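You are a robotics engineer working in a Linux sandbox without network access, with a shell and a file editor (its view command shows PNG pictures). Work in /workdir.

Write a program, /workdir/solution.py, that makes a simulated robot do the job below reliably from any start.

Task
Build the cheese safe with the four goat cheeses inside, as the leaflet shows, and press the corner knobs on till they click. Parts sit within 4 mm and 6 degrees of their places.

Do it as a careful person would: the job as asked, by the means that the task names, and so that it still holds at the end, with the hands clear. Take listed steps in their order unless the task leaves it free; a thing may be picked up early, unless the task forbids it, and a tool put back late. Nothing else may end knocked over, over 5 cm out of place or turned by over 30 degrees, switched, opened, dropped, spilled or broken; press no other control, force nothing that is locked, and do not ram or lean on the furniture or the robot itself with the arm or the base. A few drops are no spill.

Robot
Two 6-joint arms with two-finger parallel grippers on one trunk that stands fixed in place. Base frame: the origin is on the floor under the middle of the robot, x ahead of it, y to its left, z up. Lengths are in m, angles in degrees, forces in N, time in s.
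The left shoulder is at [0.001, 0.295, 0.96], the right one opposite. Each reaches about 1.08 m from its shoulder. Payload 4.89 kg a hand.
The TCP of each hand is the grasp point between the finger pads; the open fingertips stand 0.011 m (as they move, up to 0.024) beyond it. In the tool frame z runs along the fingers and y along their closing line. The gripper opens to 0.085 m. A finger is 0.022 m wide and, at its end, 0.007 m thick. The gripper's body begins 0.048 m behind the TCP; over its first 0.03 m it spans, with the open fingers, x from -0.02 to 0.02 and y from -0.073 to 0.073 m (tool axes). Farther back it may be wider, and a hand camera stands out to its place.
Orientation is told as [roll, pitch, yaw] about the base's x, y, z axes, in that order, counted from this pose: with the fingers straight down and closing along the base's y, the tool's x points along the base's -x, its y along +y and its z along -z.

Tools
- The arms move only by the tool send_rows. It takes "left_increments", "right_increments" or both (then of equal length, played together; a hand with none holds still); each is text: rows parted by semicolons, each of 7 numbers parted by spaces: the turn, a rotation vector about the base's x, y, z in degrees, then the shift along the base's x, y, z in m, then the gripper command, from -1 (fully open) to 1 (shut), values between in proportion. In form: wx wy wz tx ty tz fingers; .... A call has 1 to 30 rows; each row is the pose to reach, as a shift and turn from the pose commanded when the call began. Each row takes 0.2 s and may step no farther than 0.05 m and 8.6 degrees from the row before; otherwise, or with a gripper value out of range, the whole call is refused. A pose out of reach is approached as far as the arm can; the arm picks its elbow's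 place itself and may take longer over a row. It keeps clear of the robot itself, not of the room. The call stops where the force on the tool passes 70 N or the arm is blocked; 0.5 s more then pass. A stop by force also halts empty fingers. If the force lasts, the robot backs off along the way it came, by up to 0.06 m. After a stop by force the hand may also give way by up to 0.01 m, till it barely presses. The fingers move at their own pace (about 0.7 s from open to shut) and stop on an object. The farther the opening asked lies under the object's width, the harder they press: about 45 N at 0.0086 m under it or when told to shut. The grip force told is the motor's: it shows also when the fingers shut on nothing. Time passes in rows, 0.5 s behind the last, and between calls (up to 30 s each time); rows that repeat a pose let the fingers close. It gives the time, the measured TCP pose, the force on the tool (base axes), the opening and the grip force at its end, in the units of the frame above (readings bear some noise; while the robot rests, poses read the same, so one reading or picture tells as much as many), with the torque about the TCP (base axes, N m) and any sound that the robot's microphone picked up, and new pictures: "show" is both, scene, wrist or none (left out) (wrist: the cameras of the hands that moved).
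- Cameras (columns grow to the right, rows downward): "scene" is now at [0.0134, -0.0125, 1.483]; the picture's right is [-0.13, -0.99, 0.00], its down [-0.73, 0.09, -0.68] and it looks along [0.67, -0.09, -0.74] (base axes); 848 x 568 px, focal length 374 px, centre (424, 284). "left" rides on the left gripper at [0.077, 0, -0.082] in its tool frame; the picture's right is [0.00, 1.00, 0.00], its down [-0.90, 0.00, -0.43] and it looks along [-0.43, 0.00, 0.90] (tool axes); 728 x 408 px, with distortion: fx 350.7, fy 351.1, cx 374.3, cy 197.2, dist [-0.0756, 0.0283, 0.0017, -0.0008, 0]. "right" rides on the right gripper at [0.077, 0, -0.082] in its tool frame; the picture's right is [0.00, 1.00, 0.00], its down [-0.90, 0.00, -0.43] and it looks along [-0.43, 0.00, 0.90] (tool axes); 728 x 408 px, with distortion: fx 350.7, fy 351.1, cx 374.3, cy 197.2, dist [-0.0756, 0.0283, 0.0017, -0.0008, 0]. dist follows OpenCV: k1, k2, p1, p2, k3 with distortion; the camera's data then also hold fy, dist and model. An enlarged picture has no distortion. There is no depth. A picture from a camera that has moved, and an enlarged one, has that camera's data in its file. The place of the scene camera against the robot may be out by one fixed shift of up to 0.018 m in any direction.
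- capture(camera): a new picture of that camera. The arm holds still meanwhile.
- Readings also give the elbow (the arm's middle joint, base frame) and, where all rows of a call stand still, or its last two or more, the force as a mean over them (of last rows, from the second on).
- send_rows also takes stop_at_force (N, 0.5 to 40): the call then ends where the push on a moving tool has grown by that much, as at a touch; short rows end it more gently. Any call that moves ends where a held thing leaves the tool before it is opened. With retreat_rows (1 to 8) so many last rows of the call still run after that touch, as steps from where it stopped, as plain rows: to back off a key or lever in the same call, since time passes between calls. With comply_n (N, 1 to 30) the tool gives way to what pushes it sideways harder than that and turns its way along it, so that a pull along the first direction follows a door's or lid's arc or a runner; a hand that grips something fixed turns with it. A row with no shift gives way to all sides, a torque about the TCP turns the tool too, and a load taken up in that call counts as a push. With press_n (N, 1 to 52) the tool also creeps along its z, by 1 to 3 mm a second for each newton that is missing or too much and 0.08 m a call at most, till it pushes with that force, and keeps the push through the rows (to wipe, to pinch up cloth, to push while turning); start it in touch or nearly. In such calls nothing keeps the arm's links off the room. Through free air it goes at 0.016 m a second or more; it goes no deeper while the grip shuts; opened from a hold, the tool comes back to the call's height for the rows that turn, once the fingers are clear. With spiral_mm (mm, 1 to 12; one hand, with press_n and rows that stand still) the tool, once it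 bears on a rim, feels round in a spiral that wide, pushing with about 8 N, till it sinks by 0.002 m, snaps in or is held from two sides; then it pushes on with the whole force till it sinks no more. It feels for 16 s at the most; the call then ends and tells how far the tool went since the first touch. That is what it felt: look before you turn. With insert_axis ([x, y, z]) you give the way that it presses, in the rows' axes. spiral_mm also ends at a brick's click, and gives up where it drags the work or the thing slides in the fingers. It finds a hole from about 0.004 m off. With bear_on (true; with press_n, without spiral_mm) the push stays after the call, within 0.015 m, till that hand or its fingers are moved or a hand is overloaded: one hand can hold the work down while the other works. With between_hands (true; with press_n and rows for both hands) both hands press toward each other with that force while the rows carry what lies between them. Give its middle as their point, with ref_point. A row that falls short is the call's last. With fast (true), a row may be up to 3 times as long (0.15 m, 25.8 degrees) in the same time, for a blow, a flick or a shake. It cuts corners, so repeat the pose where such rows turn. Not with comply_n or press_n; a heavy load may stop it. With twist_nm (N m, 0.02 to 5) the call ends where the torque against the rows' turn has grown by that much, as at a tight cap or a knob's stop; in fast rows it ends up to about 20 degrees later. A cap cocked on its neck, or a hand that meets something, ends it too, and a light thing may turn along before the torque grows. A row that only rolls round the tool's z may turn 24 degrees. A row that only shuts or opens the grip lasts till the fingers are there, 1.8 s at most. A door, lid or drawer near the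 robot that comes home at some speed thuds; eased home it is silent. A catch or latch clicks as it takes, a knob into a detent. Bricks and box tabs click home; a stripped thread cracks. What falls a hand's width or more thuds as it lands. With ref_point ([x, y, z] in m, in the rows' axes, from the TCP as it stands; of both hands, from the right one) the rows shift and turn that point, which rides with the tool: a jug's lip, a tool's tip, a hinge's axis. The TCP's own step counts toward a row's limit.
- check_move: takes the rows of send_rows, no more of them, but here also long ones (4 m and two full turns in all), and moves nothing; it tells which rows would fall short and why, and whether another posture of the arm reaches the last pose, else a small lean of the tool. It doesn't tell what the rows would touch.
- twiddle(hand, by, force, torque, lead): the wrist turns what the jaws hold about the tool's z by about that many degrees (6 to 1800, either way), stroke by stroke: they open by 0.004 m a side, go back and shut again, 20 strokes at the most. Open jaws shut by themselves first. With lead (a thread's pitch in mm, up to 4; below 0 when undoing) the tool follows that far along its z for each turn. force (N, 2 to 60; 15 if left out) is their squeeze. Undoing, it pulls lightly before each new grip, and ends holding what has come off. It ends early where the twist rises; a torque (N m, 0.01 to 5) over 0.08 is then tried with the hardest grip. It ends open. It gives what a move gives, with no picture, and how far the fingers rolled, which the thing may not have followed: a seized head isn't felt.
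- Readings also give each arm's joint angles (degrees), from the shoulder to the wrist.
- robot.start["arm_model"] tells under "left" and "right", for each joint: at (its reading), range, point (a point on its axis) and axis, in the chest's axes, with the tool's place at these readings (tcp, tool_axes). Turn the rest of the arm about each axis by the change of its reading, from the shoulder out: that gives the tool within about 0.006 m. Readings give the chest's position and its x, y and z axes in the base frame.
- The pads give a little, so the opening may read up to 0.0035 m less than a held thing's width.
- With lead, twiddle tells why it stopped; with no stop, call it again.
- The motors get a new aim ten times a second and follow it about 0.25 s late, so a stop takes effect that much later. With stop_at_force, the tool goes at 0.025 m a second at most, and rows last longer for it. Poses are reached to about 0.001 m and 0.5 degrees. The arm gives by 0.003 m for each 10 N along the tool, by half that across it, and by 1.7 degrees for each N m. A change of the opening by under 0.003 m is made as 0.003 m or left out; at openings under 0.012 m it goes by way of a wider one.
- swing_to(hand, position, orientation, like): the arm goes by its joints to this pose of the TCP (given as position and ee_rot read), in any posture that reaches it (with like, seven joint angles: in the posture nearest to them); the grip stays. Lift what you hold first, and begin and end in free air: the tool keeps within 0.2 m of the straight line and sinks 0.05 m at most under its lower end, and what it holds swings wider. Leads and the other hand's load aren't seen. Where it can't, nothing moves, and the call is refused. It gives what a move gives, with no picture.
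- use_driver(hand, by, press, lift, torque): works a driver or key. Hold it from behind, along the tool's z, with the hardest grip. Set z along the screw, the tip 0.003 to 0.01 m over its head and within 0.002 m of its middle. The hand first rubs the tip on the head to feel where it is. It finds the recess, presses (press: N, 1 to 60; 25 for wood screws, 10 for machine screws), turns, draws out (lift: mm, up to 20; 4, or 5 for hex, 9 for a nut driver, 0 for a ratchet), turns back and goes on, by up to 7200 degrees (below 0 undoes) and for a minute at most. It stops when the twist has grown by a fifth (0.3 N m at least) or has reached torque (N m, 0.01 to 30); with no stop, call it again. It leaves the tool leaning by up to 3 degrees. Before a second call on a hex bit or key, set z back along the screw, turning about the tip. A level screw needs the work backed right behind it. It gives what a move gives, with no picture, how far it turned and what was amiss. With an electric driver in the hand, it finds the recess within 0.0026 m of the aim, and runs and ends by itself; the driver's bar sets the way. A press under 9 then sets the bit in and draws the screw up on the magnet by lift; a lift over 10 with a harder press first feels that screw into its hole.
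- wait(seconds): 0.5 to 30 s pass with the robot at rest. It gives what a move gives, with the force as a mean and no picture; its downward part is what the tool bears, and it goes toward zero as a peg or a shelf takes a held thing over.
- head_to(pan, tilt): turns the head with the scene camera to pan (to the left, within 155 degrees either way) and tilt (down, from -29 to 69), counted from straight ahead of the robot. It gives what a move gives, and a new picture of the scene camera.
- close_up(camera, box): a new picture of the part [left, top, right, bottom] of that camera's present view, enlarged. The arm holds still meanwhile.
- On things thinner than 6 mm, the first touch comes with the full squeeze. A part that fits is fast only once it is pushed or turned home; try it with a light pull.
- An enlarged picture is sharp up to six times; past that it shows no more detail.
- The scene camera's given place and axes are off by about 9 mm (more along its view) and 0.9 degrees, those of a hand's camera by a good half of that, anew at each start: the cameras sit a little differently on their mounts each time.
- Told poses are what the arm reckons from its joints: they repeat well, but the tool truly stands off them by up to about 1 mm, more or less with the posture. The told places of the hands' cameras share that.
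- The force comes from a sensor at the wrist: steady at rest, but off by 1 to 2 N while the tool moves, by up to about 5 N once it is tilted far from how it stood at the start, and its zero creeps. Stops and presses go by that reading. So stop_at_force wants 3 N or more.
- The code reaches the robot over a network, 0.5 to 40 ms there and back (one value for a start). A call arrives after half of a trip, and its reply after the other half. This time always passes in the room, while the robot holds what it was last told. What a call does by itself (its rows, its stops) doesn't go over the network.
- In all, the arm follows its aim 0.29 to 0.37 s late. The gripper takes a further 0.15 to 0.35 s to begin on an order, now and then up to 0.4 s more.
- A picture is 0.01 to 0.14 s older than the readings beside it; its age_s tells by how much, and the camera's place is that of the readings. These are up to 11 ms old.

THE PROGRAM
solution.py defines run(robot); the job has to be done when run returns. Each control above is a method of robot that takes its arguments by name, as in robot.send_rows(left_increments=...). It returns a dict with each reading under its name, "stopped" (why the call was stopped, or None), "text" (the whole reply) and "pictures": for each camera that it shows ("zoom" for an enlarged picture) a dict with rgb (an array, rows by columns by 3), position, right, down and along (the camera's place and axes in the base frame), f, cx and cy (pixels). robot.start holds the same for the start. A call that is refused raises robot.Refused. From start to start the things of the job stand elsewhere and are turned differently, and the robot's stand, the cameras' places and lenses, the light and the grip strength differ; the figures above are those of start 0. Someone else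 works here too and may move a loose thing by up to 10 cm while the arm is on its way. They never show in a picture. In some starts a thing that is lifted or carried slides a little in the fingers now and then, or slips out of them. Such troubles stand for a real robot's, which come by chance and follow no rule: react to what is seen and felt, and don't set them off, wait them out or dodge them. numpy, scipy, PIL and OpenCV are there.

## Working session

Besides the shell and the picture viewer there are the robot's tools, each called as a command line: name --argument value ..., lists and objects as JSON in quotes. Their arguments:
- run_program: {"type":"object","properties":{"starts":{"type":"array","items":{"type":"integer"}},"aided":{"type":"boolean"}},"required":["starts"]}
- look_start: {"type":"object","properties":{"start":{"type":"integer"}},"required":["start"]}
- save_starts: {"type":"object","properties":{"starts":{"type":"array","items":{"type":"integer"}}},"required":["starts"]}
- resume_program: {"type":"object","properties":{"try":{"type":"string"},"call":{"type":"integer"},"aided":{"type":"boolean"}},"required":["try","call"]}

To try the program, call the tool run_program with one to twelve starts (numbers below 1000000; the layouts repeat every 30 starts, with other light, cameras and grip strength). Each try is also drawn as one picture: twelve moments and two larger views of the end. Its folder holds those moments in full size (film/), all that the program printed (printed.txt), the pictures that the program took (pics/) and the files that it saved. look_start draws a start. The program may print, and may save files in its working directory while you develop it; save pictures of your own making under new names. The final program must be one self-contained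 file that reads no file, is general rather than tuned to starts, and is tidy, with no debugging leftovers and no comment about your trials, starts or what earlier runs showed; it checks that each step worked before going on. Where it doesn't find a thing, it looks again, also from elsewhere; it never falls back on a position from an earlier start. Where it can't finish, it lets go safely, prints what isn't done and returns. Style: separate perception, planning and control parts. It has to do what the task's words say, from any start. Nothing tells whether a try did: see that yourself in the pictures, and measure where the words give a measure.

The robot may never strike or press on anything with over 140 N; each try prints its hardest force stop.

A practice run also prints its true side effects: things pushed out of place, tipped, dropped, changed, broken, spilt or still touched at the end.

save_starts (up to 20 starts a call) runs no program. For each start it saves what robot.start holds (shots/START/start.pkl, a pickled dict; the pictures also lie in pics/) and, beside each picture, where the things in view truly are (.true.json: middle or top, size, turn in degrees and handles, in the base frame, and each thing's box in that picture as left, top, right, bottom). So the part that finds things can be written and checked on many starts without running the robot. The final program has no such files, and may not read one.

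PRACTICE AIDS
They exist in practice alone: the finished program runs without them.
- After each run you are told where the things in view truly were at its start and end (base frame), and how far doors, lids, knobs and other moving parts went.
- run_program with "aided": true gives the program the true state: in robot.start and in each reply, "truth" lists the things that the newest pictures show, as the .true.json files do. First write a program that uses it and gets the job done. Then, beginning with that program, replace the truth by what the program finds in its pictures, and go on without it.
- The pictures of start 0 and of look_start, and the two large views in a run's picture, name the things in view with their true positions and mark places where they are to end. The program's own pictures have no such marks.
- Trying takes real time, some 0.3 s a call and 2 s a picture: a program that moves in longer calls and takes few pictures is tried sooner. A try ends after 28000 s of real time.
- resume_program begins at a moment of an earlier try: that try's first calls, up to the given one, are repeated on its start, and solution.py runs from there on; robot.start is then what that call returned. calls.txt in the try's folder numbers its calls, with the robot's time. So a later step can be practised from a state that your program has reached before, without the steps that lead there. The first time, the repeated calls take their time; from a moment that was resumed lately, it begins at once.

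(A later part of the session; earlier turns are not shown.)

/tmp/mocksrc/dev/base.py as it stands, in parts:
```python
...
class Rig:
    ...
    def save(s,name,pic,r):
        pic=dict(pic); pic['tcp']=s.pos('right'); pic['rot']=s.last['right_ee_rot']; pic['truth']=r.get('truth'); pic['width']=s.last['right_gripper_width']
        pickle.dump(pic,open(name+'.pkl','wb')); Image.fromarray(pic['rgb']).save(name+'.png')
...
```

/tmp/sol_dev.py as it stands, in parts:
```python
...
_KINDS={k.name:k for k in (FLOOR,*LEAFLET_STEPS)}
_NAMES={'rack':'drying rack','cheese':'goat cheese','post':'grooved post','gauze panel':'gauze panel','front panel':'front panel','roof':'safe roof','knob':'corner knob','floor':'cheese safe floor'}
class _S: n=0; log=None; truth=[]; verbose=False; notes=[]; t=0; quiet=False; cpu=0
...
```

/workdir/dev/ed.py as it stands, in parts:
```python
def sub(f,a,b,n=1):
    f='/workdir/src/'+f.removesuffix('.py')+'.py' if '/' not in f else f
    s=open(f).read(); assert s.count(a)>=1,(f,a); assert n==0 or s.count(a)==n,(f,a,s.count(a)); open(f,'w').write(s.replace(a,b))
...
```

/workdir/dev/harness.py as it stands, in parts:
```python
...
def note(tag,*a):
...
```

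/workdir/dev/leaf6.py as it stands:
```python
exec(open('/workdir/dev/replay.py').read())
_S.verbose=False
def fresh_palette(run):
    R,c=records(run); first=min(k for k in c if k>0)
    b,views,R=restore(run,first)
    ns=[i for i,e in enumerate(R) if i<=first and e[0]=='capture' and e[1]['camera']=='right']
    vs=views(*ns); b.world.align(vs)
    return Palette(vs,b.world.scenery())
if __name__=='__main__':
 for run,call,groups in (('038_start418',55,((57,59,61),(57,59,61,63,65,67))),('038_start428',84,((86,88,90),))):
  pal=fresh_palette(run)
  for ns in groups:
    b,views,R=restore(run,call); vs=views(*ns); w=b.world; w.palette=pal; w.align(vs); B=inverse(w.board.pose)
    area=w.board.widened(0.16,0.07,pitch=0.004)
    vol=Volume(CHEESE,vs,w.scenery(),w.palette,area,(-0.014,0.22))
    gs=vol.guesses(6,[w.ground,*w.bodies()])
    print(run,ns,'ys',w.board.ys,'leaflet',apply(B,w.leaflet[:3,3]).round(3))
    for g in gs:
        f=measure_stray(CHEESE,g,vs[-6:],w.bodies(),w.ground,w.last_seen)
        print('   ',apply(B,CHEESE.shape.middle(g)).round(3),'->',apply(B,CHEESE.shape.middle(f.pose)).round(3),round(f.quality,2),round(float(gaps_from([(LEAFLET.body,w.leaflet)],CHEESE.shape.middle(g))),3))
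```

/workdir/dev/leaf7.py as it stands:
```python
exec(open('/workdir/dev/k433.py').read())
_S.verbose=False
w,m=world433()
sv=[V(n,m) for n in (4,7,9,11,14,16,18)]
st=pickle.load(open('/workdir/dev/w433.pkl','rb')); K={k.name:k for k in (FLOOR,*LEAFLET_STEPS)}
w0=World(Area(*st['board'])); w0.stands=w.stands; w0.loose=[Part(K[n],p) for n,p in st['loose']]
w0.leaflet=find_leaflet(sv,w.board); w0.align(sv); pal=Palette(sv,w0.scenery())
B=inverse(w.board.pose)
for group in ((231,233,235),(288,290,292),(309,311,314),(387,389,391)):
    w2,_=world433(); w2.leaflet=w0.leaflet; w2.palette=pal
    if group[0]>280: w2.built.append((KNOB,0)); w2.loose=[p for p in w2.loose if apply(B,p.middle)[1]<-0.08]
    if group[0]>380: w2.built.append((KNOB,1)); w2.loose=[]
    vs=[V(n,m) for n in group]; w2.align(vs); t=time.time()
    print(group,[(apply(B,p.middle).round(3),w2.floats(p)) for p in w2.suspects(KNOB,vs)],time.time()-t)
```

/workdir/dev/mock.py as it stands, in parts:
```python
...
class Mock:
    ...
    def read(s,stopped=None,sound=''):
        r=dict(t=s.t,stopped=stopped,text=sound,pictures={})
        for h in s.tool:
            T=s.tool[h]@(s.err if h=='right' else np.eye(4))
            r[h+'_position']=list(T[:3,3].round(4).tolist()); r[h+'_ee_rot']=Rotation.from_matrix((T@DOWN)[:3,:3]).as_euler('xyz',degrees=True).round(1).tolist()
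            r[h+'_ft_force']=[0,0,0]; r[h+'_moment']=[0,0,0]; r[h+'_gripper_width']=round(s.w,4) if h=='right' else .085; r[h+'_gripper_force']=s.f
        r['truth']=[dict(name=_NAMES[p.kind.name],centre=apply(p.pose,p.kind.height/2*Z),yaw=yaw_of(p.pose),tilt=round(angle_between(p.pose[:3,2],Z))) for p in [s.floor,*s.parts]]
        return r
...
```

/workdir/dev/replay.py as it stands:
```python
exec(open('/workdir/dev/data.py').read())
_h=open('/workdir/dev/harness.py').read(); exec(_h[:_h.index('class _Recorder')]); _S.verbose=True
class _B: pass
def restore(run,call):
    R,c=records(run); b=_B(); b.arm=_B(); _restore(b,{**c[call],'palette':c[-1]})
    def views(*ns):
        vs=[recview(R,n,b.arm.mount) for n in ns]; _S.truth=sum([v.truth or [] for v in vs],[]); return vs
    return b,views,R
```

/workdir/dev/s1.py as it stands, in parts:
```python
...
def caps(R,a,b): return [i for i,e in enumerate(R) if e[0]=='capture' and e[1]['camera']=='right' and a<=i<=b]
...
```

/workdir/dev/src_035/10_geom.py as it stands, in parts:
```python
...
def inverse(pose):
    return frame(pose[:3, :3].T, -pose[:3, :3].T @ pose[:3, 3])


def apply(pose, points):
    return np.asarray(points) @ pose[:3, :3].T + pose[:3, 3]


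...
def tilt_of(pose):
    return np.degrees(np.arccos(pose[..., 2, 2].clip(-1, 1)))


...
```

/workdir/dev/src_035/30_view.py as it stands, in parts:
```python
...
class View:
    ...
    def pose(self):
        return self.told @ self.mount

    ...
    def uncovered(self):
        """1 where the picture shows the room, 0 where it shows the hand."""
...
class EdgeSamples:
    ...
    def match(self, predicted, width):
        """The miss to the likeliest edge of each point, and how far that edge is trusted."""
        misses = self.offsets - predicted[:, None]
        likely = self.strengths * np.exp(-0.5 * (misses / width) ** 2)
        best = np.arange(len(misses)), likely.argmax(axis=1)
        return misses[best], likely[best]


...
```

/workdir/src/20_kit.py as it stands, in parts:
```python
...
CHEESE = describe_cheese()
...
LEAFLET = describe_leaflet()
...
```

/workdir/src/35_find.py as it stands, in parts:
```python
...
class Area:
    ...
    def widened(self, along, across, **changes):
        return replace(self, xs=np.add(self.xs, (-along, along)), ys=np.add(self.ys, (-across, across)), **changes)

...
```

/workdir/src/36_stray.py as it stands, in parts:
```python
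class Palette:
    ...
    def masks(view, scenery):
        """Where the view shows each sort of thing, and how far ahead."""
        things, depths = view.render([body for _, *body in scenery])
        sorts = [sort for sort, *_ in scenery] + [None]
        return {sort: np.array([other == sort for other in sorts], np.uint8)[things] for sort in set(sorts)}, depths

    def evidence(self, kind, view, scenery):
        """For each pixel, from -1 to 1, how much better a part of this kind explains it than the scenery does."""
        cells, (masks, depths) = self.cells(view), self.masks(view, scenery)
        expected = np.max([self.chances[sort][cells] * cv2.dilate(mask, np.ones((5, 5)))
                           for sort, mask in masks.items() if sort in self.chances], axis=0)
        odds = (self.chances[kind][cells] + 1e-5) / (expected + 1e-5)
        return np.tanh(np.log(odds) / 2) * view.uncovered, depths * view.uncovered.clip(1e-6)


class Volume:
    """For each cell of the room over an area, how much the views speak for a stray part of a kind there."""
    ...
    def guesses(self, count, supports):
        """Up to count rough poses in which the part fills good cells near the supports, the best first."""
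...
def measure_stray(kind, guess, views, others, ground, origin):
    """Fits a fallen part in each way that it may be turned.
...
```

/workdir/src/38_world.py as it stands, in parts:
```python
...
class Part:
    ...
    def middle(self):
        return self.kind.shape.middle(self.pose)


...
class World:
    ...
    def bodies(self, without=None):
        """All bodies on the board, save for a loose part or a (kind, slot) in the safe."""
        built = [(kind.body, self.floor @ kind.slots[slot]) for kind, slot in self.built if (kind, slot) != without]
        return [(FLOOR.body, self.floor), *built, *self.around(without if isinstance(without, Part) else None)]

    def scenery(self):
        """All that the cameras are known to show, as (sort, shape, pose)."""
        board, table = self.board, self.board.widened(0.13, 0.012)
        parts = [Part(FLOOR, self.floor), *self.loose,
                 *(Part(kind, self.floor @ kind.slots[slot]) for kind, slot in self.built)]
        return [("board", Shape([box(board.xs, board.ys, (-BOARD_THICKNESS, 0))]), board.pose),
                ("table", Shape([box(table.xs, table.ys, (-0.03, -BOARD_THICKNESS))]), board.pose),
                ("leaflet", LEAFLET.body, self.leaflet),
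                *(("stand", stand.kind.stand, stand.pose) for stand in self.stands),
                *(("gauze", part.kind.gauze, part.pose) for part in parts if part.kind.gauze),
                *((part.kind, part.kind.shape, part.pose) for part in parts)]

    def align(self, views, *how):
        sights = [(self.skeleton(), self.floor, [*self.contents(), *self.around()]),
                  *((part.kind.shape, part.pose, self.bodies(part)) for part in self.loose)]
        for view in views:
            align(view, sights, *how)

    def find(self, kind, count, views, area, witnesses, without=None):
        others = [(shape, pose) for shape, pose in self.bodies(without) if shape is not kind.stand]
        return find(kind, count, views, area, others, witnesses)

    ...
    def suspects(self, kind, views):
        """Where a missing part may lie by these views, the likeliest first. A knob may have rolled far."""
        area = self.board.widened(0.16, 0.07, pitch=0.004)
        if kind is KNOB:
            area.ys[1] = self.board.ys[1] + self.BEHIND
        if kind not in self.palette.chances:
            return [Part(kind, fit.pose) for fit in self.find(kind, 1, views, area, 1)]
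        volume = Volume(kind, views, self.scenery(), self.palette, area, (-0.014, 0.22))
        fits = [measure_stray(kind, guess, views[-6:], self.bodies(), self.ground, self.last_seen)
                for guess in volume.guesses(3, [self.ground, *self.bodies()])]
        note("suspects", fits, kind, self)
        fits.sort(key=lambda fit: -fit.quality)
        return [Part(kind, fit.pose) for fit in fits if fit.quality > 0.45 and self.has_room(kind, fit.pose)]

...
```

View /workdir/view/leaf8.png

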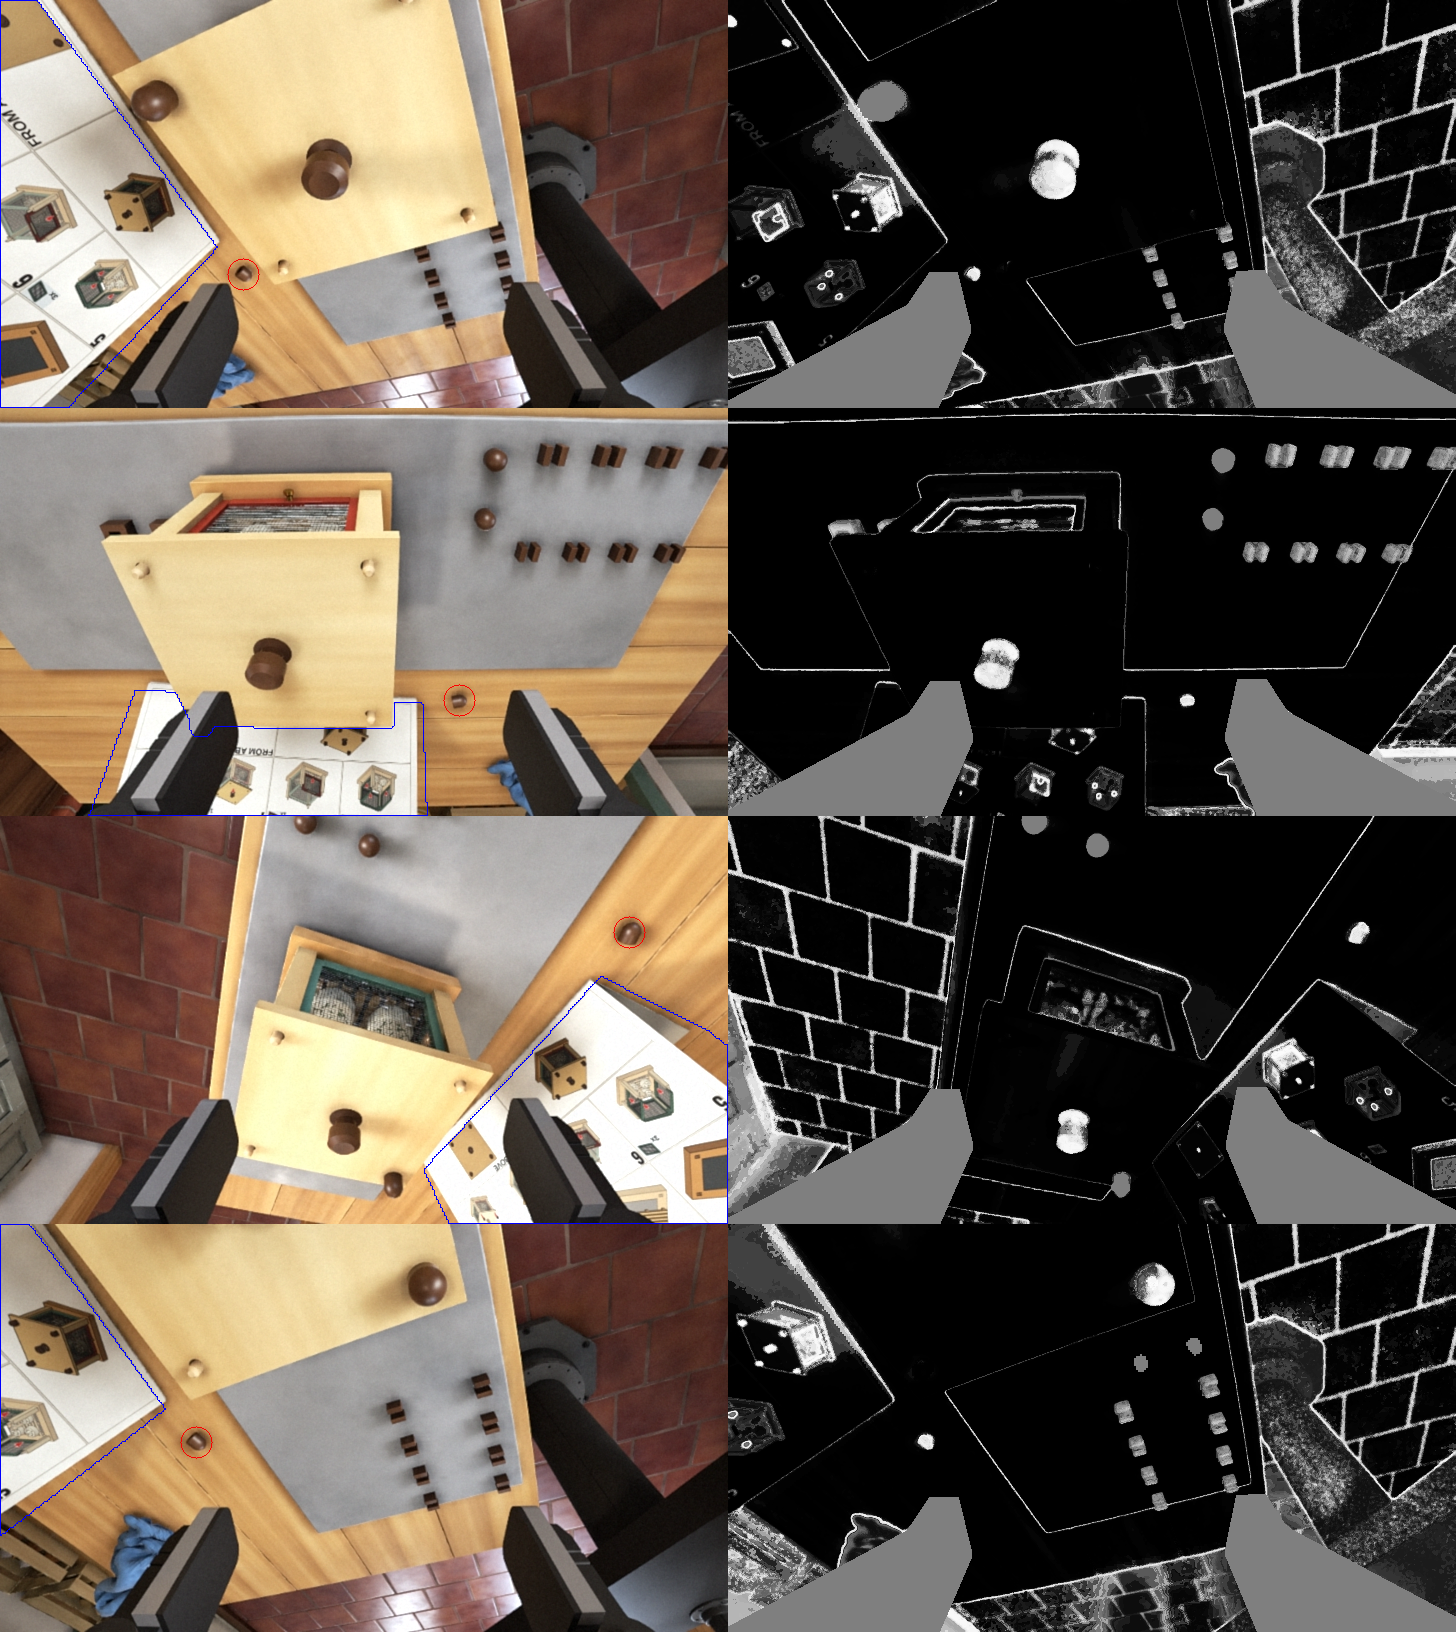

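```bash
cd /workdir; export OMP_NUM_THREADS=1 OPENBLAS_NUM_THREADS=1
python - <<'E'
exec(open('/workdir/dev/ed.py').read())
sub('36_stray.py','''        return np.tanh(np.log(odds) / 2) * view.uncovered, depths * view.uncovered.clip(1e-6)''','''        printed = cv2.dilate(masks[LEAFLET], np.ones((9, 9)))  # the leaflet's pictures of parts don't count
        return np.minimum(np.tanh(np.log(odds) / 2), 1 - printed) * view.uncovered, depths * view.uncovered.clip(1e-6)''')
sub('38_world.py','("leaflet", LEAFLET.body, self.leaflet),','(LEAFLET, LEAFLET.body, self.leaflet),')
E
grep -n "_KINDS *=" dev/*.py; grep -n "def _pack" -A3 dev/harness.py
(timeout 200 python dev/leaf7.py > /tmp/l7.txt 2>&1 &)
sed -i 's/widened(0.16,0.07,pitch=0.004)/widened(0.16,0.07,pitch=0.004); area.ys[1]=w.board.ys[1]+0.18/' dev/leaf6.py; timeout 250 python dev/leaf6.py; sleep 6; cat /tmp/l7.txt
```

```text
dev/harness.py:6:_KINDS={k.name:k for k in (FLOOR,*LEAFLET_STEPS)}
28:def _pack(p): return {getattr(k,'name',k):np.uint8(np.round(np.log(c/1e-7+1)*16)) for k,c in p.chances.items()}
29-def _restore(b,s):
30-    b.arm.mount=s['mount']; b.arm.opening=s['opening']; b.arm.strength=s.get('strength',45)
31-    w=b.world=World(Area(*s['board'])); w.floor=s['floor']; ks=[Kinematics.__new__(Kinematics) for _ in range(2)]
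038_start418 (57, 59, 61) ys (np.float64(-0.14400000000000007), np.float64(0.18399999999999994)) leaflet [-0.03   0.244  0.   ]
    [ 0.288 -0.084  0.024] -> [ 0.289 -0.079  0.011] 0.88 0.318
038_start418 (57, 59, 61, 63, 65, 67) ys (np.float64(-0.14400000000000007), np.float64(0.18399999999999994)) leaflet [-0.03   0.244  0.   ]
    [ 0.286 -0.079  0.024] -> [ 0.289 -0.079  0.011] 0.89 0.314
038_start428 (86, 88, 90) ys (np.float64(-0.14400000000000002), np.float64(0.184)) leaflet [0.04  0.234 0.   ]
    [ 0.302 -0.102  0.022] -> [ 0.305 -0.105  0.011] 0.9 0.341
    [ 0.284 -0.101  0.042] -> [ 0.283 -0.098  0.039] 0.49 0.347
(231, 233, 235) [(array([-0.212,  0.256, -0.004]), np.False_)] 2.201929807662964
(288, 290, 292) [(array([-0.212,  0.255, -0.004]), np.False_)] 2.616563081741333
(309, 311, 314) [(array([-0.212,  0.256, -0.005]), np.False_)] 2.1158688068389893
(387, 389, 391) [(array([-0.212,  0.255, -0.005]), np.False_)] 2.6338047981262207
```

```bash
cd /workdir; export OMP_NUM_THREADS=1 OPENBLAS_NUM_THREADS=1
cat > dev/leaf9.py <<'E'
import sys,re
s=open('/workdir/dev/leaf6.py').read(); exec(s[:s.index('if __name__')])
for run in sys.argv[1:]:
    pal=fresh_palette(run); call=None; caps=[]; seen={}
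    for line in open(f'/workdir/runs/{run}/log.txt'):
        m=re.match(r'== call (\d+)',line)
        if m: call=int(m[1]); caps=[]
        m=re.match(r'\s*#(\d+) capture',line)
        if m: caps.append(int(m[1]))
        m=re.match(r'\s*guesses ([a-z ]+) \[',line)
        if m and len(caps)==3:
            kind=_KINDS[m[1].strip()]; seen[kind]=seen.get(kind,0)+1
            if seen[kind]>(1 if kind is CHEESE else 4): continue
            b,views,R=restore(run,call); vs=views(*caps); w=b.world; w.palette=pal; w.align(vs); B=inverse(w.board.pose)
            T=[np.array(t['centre']) for t in _S.truth if t['name']==_NAMES[kind.name]]
            print(run,call,kind.name,[(apply(B,p.middle).round(3).tolist(),round(1000*min([np.linalg.norm(p.middle-t) for t in T] or [9]))) for p in w.suspects(kind,vs)],flush=True)
E
(timeout 280 python dev/leaf9.py 038_start418 038_start420 038_start422 > /tmp/a.txt 2>&1 &); timeout 280 python dev/leaf9.py 038_start424 038_start426 038_start428 > /tmp/b.txt 2>&1; sleep 5; cat /tmp/a.txt /tmp/b.txt
```

```text
038_start418 55 cheese [([0.289, -0.079, 0.011], 0)]
038_start418 142 post []
038_start420 55 cheese [([0.307, -0.096, 0.011], 1)]
038_start420 191 knob [([-0.198, 0.014, 0.01], 122)]
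038_start420 219 knob [([-0.223, -0.039, 0.011], 74)]
038_start420 250 knob [([-0.144, -0.028, 0.011], 95)]
038_start420 283 knob [([-0.205, -0.024, 0.011], 1)]
038_start422 55 cheese [([0.291, -0.092, 0.011], 0)]
038_start422 189 roof [([0.307, 0.018, 0.028], 0), ([0.307, 0.018, 0.028], 0)]
038_start422 218 knob [([-0.142, -0.013, 0.011], 108)]
038_start422 248 knob [([-0.143, -0.044, 0.011], 82)]
038_start422 278 knob [([-0.182, -0.021, 0.011], 87)]
038_start422 306 knob [([-0.19, -0.009, 0.011], 1)]
038_start424 55 cheese [([0.303, -0.089, 0.011], 1)]
038_start424 112 post [([0.205, -0.058, 0.024], 1), ([0.204, -0.057, 0.024], 1)]
038_start424 236 knob [([-0.165, 0.024, 0.011], 135)]
038_start424 267 knob [([-0.178, -0.026, 0.01], 84)]
038_start424 298 knob [([-0.14, -0.059, 0.01], 74)]
038_start424 329 knob [([-0.173, -0.088, 0.011], 2)]
038_start426 55 cheese []
038_start426 146 post [([0.034, 0.032, 0.076], 4), ([0.037, 0.031, 0.078], 6)]
038_start426 254 knob [([-0.16, -0.037, 0.011], 79)]
038_start426 285 knob [([-0.175, -0.028, 0.011], 83)]
038_start426 316 knob [([-0.199, -0.02, 0.011], 89)]
038_start426 347 knob [([-0.186, 0.038, 0.011], 1)]
038_start428 25 rack [([-0.24, 0.101, 0.037], 4), ([-0.224, 0.101, 0.037], 17)]
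038_start428 84 cheese [([0.305, -0.105, 0.011], 1), ([0.286, -0.098, 0.035], 32)]
038_start428 139 post [([0.114, -0.039, 0.01], 1), ([0.111, -0.038, 0.013], 4)]
038_start428 338 knob [([-0.154, 0.07, 0.009], 183)]
038_start428 377 knob [([-0.124, 0.025, 0.011], 151)]
038_start428 414 knob [([-0.173, -0.001, 0.011], 1)]
038_start428 445 knob [([-0.263, 0.073, 0.011], 246)]
```

```bash
cd /workdir; export OMP_NUM_THREADS=1 OPENBLAS_NUM_THREADS=1
for s in 420 428; do echo == $s; grep -A1 "guesses knob" runs/038_start$s/log.txt | grep -v "^--" | cut -c1-170; done
echo == 426; grep -n -A4 "guesses cheese" runs/038_start426/log.txt | cut -c1-200 | head -30; head -12 runs/038_start426/printed.txt | cut -c1-200
echo == 418;  grep -n -A3 "guesses post" runs/038_start418/log.txt | cut -c1-200 | head -20
```

```text
== 420
  guesses knob [0.5838]
 suspect knob q 1.00/171 uvh [-0.1986  0.0151  0.0106] tilt 5 yaw 165 err [83.2 88.7 -0.7] true tilt 0
  guesses knob [0.5761]
 suspect knob q 0.97/189 uvh [-0.2232 -0.0381  0.0111] tilt 5 yaw 67 err [28.3 68.3 -0.2] true tilt 0
  guesses knob [0.5714 0.4681]
 suspect knob q 0.95/126 uvh [-0.1444 -0.0263  0.011 ] tilt 6 yaw -40 err [92.7 20.9 -0.3] true tilt 0
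  guesses knob [0.5778]
 suspect knob q 0.95/189 uvh [-0.2051 -0.0235  0.0113] tilt 3 yaw 98 err [-1.3 -0.5 -0. ] true tilt 0
== 428
  guesses knob [0.6039]
 suspect knob q 1.00/132 uvh [-0.1536  0.0697  0.0091] tilt 91 yaw 179 err [156.5  94.6  -1.2] true tilt 0
  guesses knob [0.6458]
 suspect knob q 0.95/132 uvh [-0.124   0.0238  0.0115] tilt 67 yaw 95 err [144.3  41.5   1.1] true tilt 0
  guesses knob [0.533 0.462]
 suspect knob q 1.00/129 uvh [-0.1724 -0.001   0.0107] tilt 4 yaw -38 err [0.5 0.7 0.4] true tilt 0
  guesses knob [0.6234]
 suspect knob q 1.00/183 uvh [-0.2628  0.0743  0.0107] tilt 3 yaw 139 err [-132.   133.4 -158.6] true tilt 0
== 426
187:  guesses cheese [0.5146 0.4577 0.4558]
188- suspect cheese q 0.47/468 uvh [ 0.3064 -0.1121  0.0269] tilt 71 yaw -22 err [-6.8 -2.  16.3] true tilt 0
189- suspect cheese q 0.23/270 uvh [ 0.0317  0.2653 -0.0019] tilt 2 yaw -72 err [210.9 117.5 -53.5] true tilt 0
190- suspect cheese q 0.44/252 uvh [0.0414 0.247  0.0171] tilt 94 yaw -78 err [204.7  97.7 -34.5] true tilt 0
191-   #62 122.7 send_rows n5  [0.9389, -0.5518, 0.9005] [-0.2, -9.8, -35.4] F [0.1, -0.2, 0.0] M [0.04, 0.02, 0.0] w 0.0851 0.0  
--
259:  guesses cheese [0.6552 0.5469 0.5416]
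260- suspect cheese q 0.94/447 uvh [ 0.3368 -0.0644  0.0161] tilt 7 yaw -137 err [ 0.3 -0.1  0.5] true tilt 14
261- suspect cheese q 0.43/429 uvh [0.0446 0.2382 0.034 ] tilt 89 yaw 103 err [200.3  89.4 -17.6] true tilt 0
262- suspect cheese q 0.24/303 uvh [0.0347 0.2588 0.0009] tilt 8 yaw 133 err [208.  110.9 -50.7] true tilt 0
263-   #91 176.6 send_rows n5  [0.9734, -0.5253, 0.8894] [-0.1, -20.1, -35.6] F [0.1, -1.0, -0.2] M [0.14, 0.01, 0.03] w 0.0851 0.2  
mount (1.7 2.4 4.8 mm; 0.4 -0.1 -0.1) q 0.96 floor [ 0.8135 -0.2609  0.7424] err(-0.3 0.5 0.4; yaw 90.5 tilt 0)
found {'rack': 1, 'chees': 4, 'post': 4, 'gauze': 3, 'front': 1, 'roof': 1, 'knob': 4}
drop plan {('chee', 2): 0.1, ('post', 3): 0.18, ('knob', 3): 0.22, ('knob', 0): 0.23, ('knob', 2): 0.22, ('knob', 1): 0.13}
DROPPED ('chee', 2) at 0.08 [ 0.2963 -0.0875  0.1419]
Trying again: the cheese has slipped out of the fingers.
Trying again: the cheese has slipped out of the fingers.
DROPPED ('post', 3) at 0.17 [0.0231 0.0294 0.1175]
Trying again: the post has slipped out of the fingers.
DROPPED ('knob', 0) at 0.23 [-0.0839  0.0069  0.2039]
Trying again: the knob has slipped out of the fingers.
DROPPED ('knob', 1) at 0.11 [-0.1387 -0.0192  0.1684]
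Trying again: the knob has slipped out of the fingers.
== 418
456:  guesses post [0.4356 0.4311 0.4214]
457-  post facings [4, -17, -22, -9] [180, 90, 2, 90]
458-  post facings [-43, -38, -56, -62] [179, 180, 179, 179]
459-  post facings [-5, -42, -49, -6] [1, 90, 180, 90]
--
487:  guesses post [0.5812 0.5746 0.5696]
488-  post facings [-68, -110, -107, -69] [179, 91, 1, 89]
489-  post facings [-70, -118, -132, -90] [91, 179, 89, 3]
490-  post facings [-110, -184, -272, -203] [180, 90, 3, 90]
--
506:  guesses post [0.673  0.6487 0.6448]
507-  post facings [84, 35, -96, -24] [71, 128, 157, 89]
508-  post facings [-124, -249, -321, -207] [179, 178, 179, 180]
509-  post facings [-132, -188, -158, -125] [1, 90, 180, 90]
--
531:  guesses post [0.5322 0.5182 0.5141]
532-  post facings [-139, -276, -460, -297] [119, 92, 124, 177]
533-  post facings [-389, -530, -741, -566] [122, 89, 117, 177]
534-  post facings [-298, -450, -553, -404] [179, 124, 95, 122]
--
```

```bash
cd /workdir; export OMP_NUM_THREADS=1 OPENBLAS_NUM_THREADS=1
sed -n 98,190p src/36_stray.py
cat > /tmp/l10.py <<'E'
s=open('/workdir/dev/leaf6.py').read(); exec(s[:s.index('if __name__')])
run='038_start426'; pal=fresh_palette(run)
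b,views,R=restore(run,55); vs=views(57,59,61); w=b.world; w.palette=pal; w.align(vs); B=inverse(w.board.pose)
print('true',sorted({tuple(apply(B,np.array(t['centre'])).round(3).tolist()) for t in _S.truth if 'goat' in t['name']}))
vol=Volume(CHEESE,vs,w.scenery(),w.palette,w.board.widened(0.16,0.07,pitch=0.004),(-0.014,0.22))
for g in vol.guesses(6,[w.ground,*w.bodies()]):
    f=measure_stray(CHEESE,g,vs[-6:],w.bodies(),w.ground,w.last_seen)
    print('   ',apply(B,CHEESE.shape.middle(g)).round(3),round(tilt_of(g)),'->',apply(B,CHEESE.shape.middle(f.pose)).round(3),round(tilt_of(f.pose)),round(f.quality,2))
print([ (apply(B,f.pose[:3,3]).round(3),round(f.quality,2)) for f in w.find(CHEESE,1,vs,w.board.widened(0.1,0.05),2)])
ims=[np.hstack([R[n][2]['pictures']['right']['rgb'] if 'pictures' in R[n][2] and 0 else np.uint8(np.dstack([(pal.evidence(CHEESE,v,w.scenery())[0]+1)*127]*3))]) for n,v in zip((57,59,61),vs)]
Image.fromarray(np.vstack(ims)).save('/workdir/view/leaf10.png')
E
timeout 100 python /tmp/l10.py
```

```text
                for index in chosen[:count]]


def settled(kind, pose, earlier):
    """Of the poses in which a part lies alike, that nearest to an earlier one.

    A round part gets its y level, and is quite upright if it is nearly so. A cheese may lie on either face.
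    """
    if kind.symmetry:
        alike = [pose @ turn(angle * Z) for angle in range(0, 360, kind.symmetry)]
        return min(alike, key=lambda option: turn_between(option, earlier))
    if kind is CHEESE and tilt_of(pose) > 90:
        pose = pose @ about(kind.shape.centre, 180 * X)
    tilt = tilt_of(pose) * (tilt_of(pose) * kind.shape.radius > 0.17)
    heading = np.degrees(np.arctan2(pose[1, 2], pose[0, 2])) * (tilt > 0)
    return shift(kind.shape.middle(pose)) @ turn(heading * Z) @ turn(tilt * Y) @ shift(-kind.shape.centre)


def measure_freely(kind, guess, views, others, doubt):
    """The fit of a part that may lie any way up, about that far from the guess."""
    swing = np.degrees(doubt / kind.shape.radius)
    reaches = [reach for reach in (0.008, 0.005, 0.003, 0.0015, 0.001) if reach <= 2 * doubt]
    return fit_shape(kind.shape, guess, views, (doubt, doubt, doubt, swing, swing, swing if kind.symmetry else 0),
                     others, axes=guess @ shift(kind.shape.centre), reaches=reaches)


def landed(kind, pose, supports):
    """The pose raised or lowered a little, so that the part rests on one of the bodies."""
    poses = [raised(pose, height) for height in np.arange(-0.024, 0.04, 0.002)]
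    return next((pose for pose in poses if not overlaps(kind, pose, supports, 0.001)), pose)


def measure_stray(kind, guess, views, others, ground, origin):
    """Fits a fallen part in each way that it may be turned.

    Of equal fits, that wins which is more upright, or has its foot nearer the origin that it fell from.
    The way that a post's grooves face is told by how much of its outline shows as edges.
    """

    def merit(fit):
        habit = -0.2 * distance(fit.pose, origin) if kind.stand else 0.03 * fit.pose[2, 2]
        sunk = overlaps(kind, fit.pose, [ground, *others], 0.004)
        return fit.quality + habit - 0.2 * sunk + 0.1 * (kind is FRONT and label_evidence(fit.pose, views, others))

    upright = shift(kind.shape.middle(guess)) @ turn(yaw_of(guess) * Z) @ shift(-kind.shape.centre)
    starts = [guess, landed(kind, upright, [ground, *others])]
    best = max((measure_freely(kind, start, views, others, 0.004) for start in starts), key=merit)
    for _ in range(3):
        starts = [*(about(kind.shape.centre, flip) for flip in kind.flips), *map(shift, kind.echoes)]
        rival = max((measure_freely(kind, best.pose @ start, views, others, 0.003) for start in starts),
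                    key=merit, default=best)
        if merit(rival) <= merit(best):
            break
        best = rival
    if kind is not POST:
        return best
    facings = [measure_freely(kind, best.pose @ turn(angle * Z), views, others, 0.001) for angle in (0, 90, 180, 270)]
    note("post facings", [round(fit.evidence) for fit in facings], [round(turn_between(fit.pose, guess)) for fit in facings])
    return max(facings, key=lambda fit: fit.evidence + 20 * (turn_between(fit.pose, guess) < 45))
true [(-0.032, 0.033, 0.052), (0.033, -0.033, 0.052), (0.31, -0.106, 0.011), (0.39, -0.105, 0.011)]
    [ 0.303 -0.113  0.026] 83 -> [ 0.306 -0.112  0.027] 71 0.45
[(array([ 0.309, -0.105, -0.   ]), np.float64(0.96))]
```

```bash
cd /workdir; export OMP_NUM_THREADS=1 OPENBLAS_NUM_THREADS=1
python - <<'E'
exec(open('/workdir/dev/ed.py').read())
sub('38_world.py','''        note("suspects", fits, kind, self)''','''        if kind is CHEESE:
            fits += self.find(kind, 1, views, self.board.widened(0.1, 0.05), 2)
        note("suspects", fits, kind, self)''')
E
sed -e 's/if seen\[kind\]>(1 if kind is CHEESE else 4): continue/if kind is not CHEESE or seen[kind]>2: continue/' dev/leaf9.py > /tmp/leaf11.py
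(timeout 200 python /tmp/leaf11.py 038_start418 038_start420 038_start422 > /tmp/a.txt 2>&1 &); timeout 200 python /tmp/leaf11.py 038_start424 038_start426 038_start428 > /tmp/b.txt 2>&1; sleep 4; cat /tmp/a.txt /tmp/b.txt
python dev/build.py final; python dev/lint.py; awk 'length>120' solution.py; wc -l solution.py; grep -n "note(\|truth" solution.py
```

```text
038_start418 55 cheese [([0.289, -0.079, 0.011], 0), ([0.289, -0.079, 0.011], 0)]
038_start420 55 cheese [([0.307, -0.096, 0.011], 1), ([0.307, -0.096, 0.011], 1)]
038_start422 55 cheese [([0.291, -0.092, 0.011], 0), ([0.291, -0.092, 0.011], 0)]
038_start424 55 cheese [([0.303, -0.089, 0.011], 1), ([0.303, -0.089, 0.011], 1)]
038_start426 55 cheese [([0.309, -0.105, 0.011], 1)]
038_start426 84 cheese [([0.336, -0.065, 0.016], 1)]
038_start428 84 cheese [([0.305, -0.105, 0.011], 1), ([0.305, -0.105, 0.011], 1), ([0.286, -0.098, 0.035], 32)]
2921 lines
unused local snap score
undefined set()
long []
2921 solution.py
```

```bash
cd /workdir; cp solution.py dev/final_039.py; rm -rf dev/src_039; cp -r src dev/src_039; python -c "import ast;ast.parse(open('solution.py').read())"
```

```text
(no output)
```

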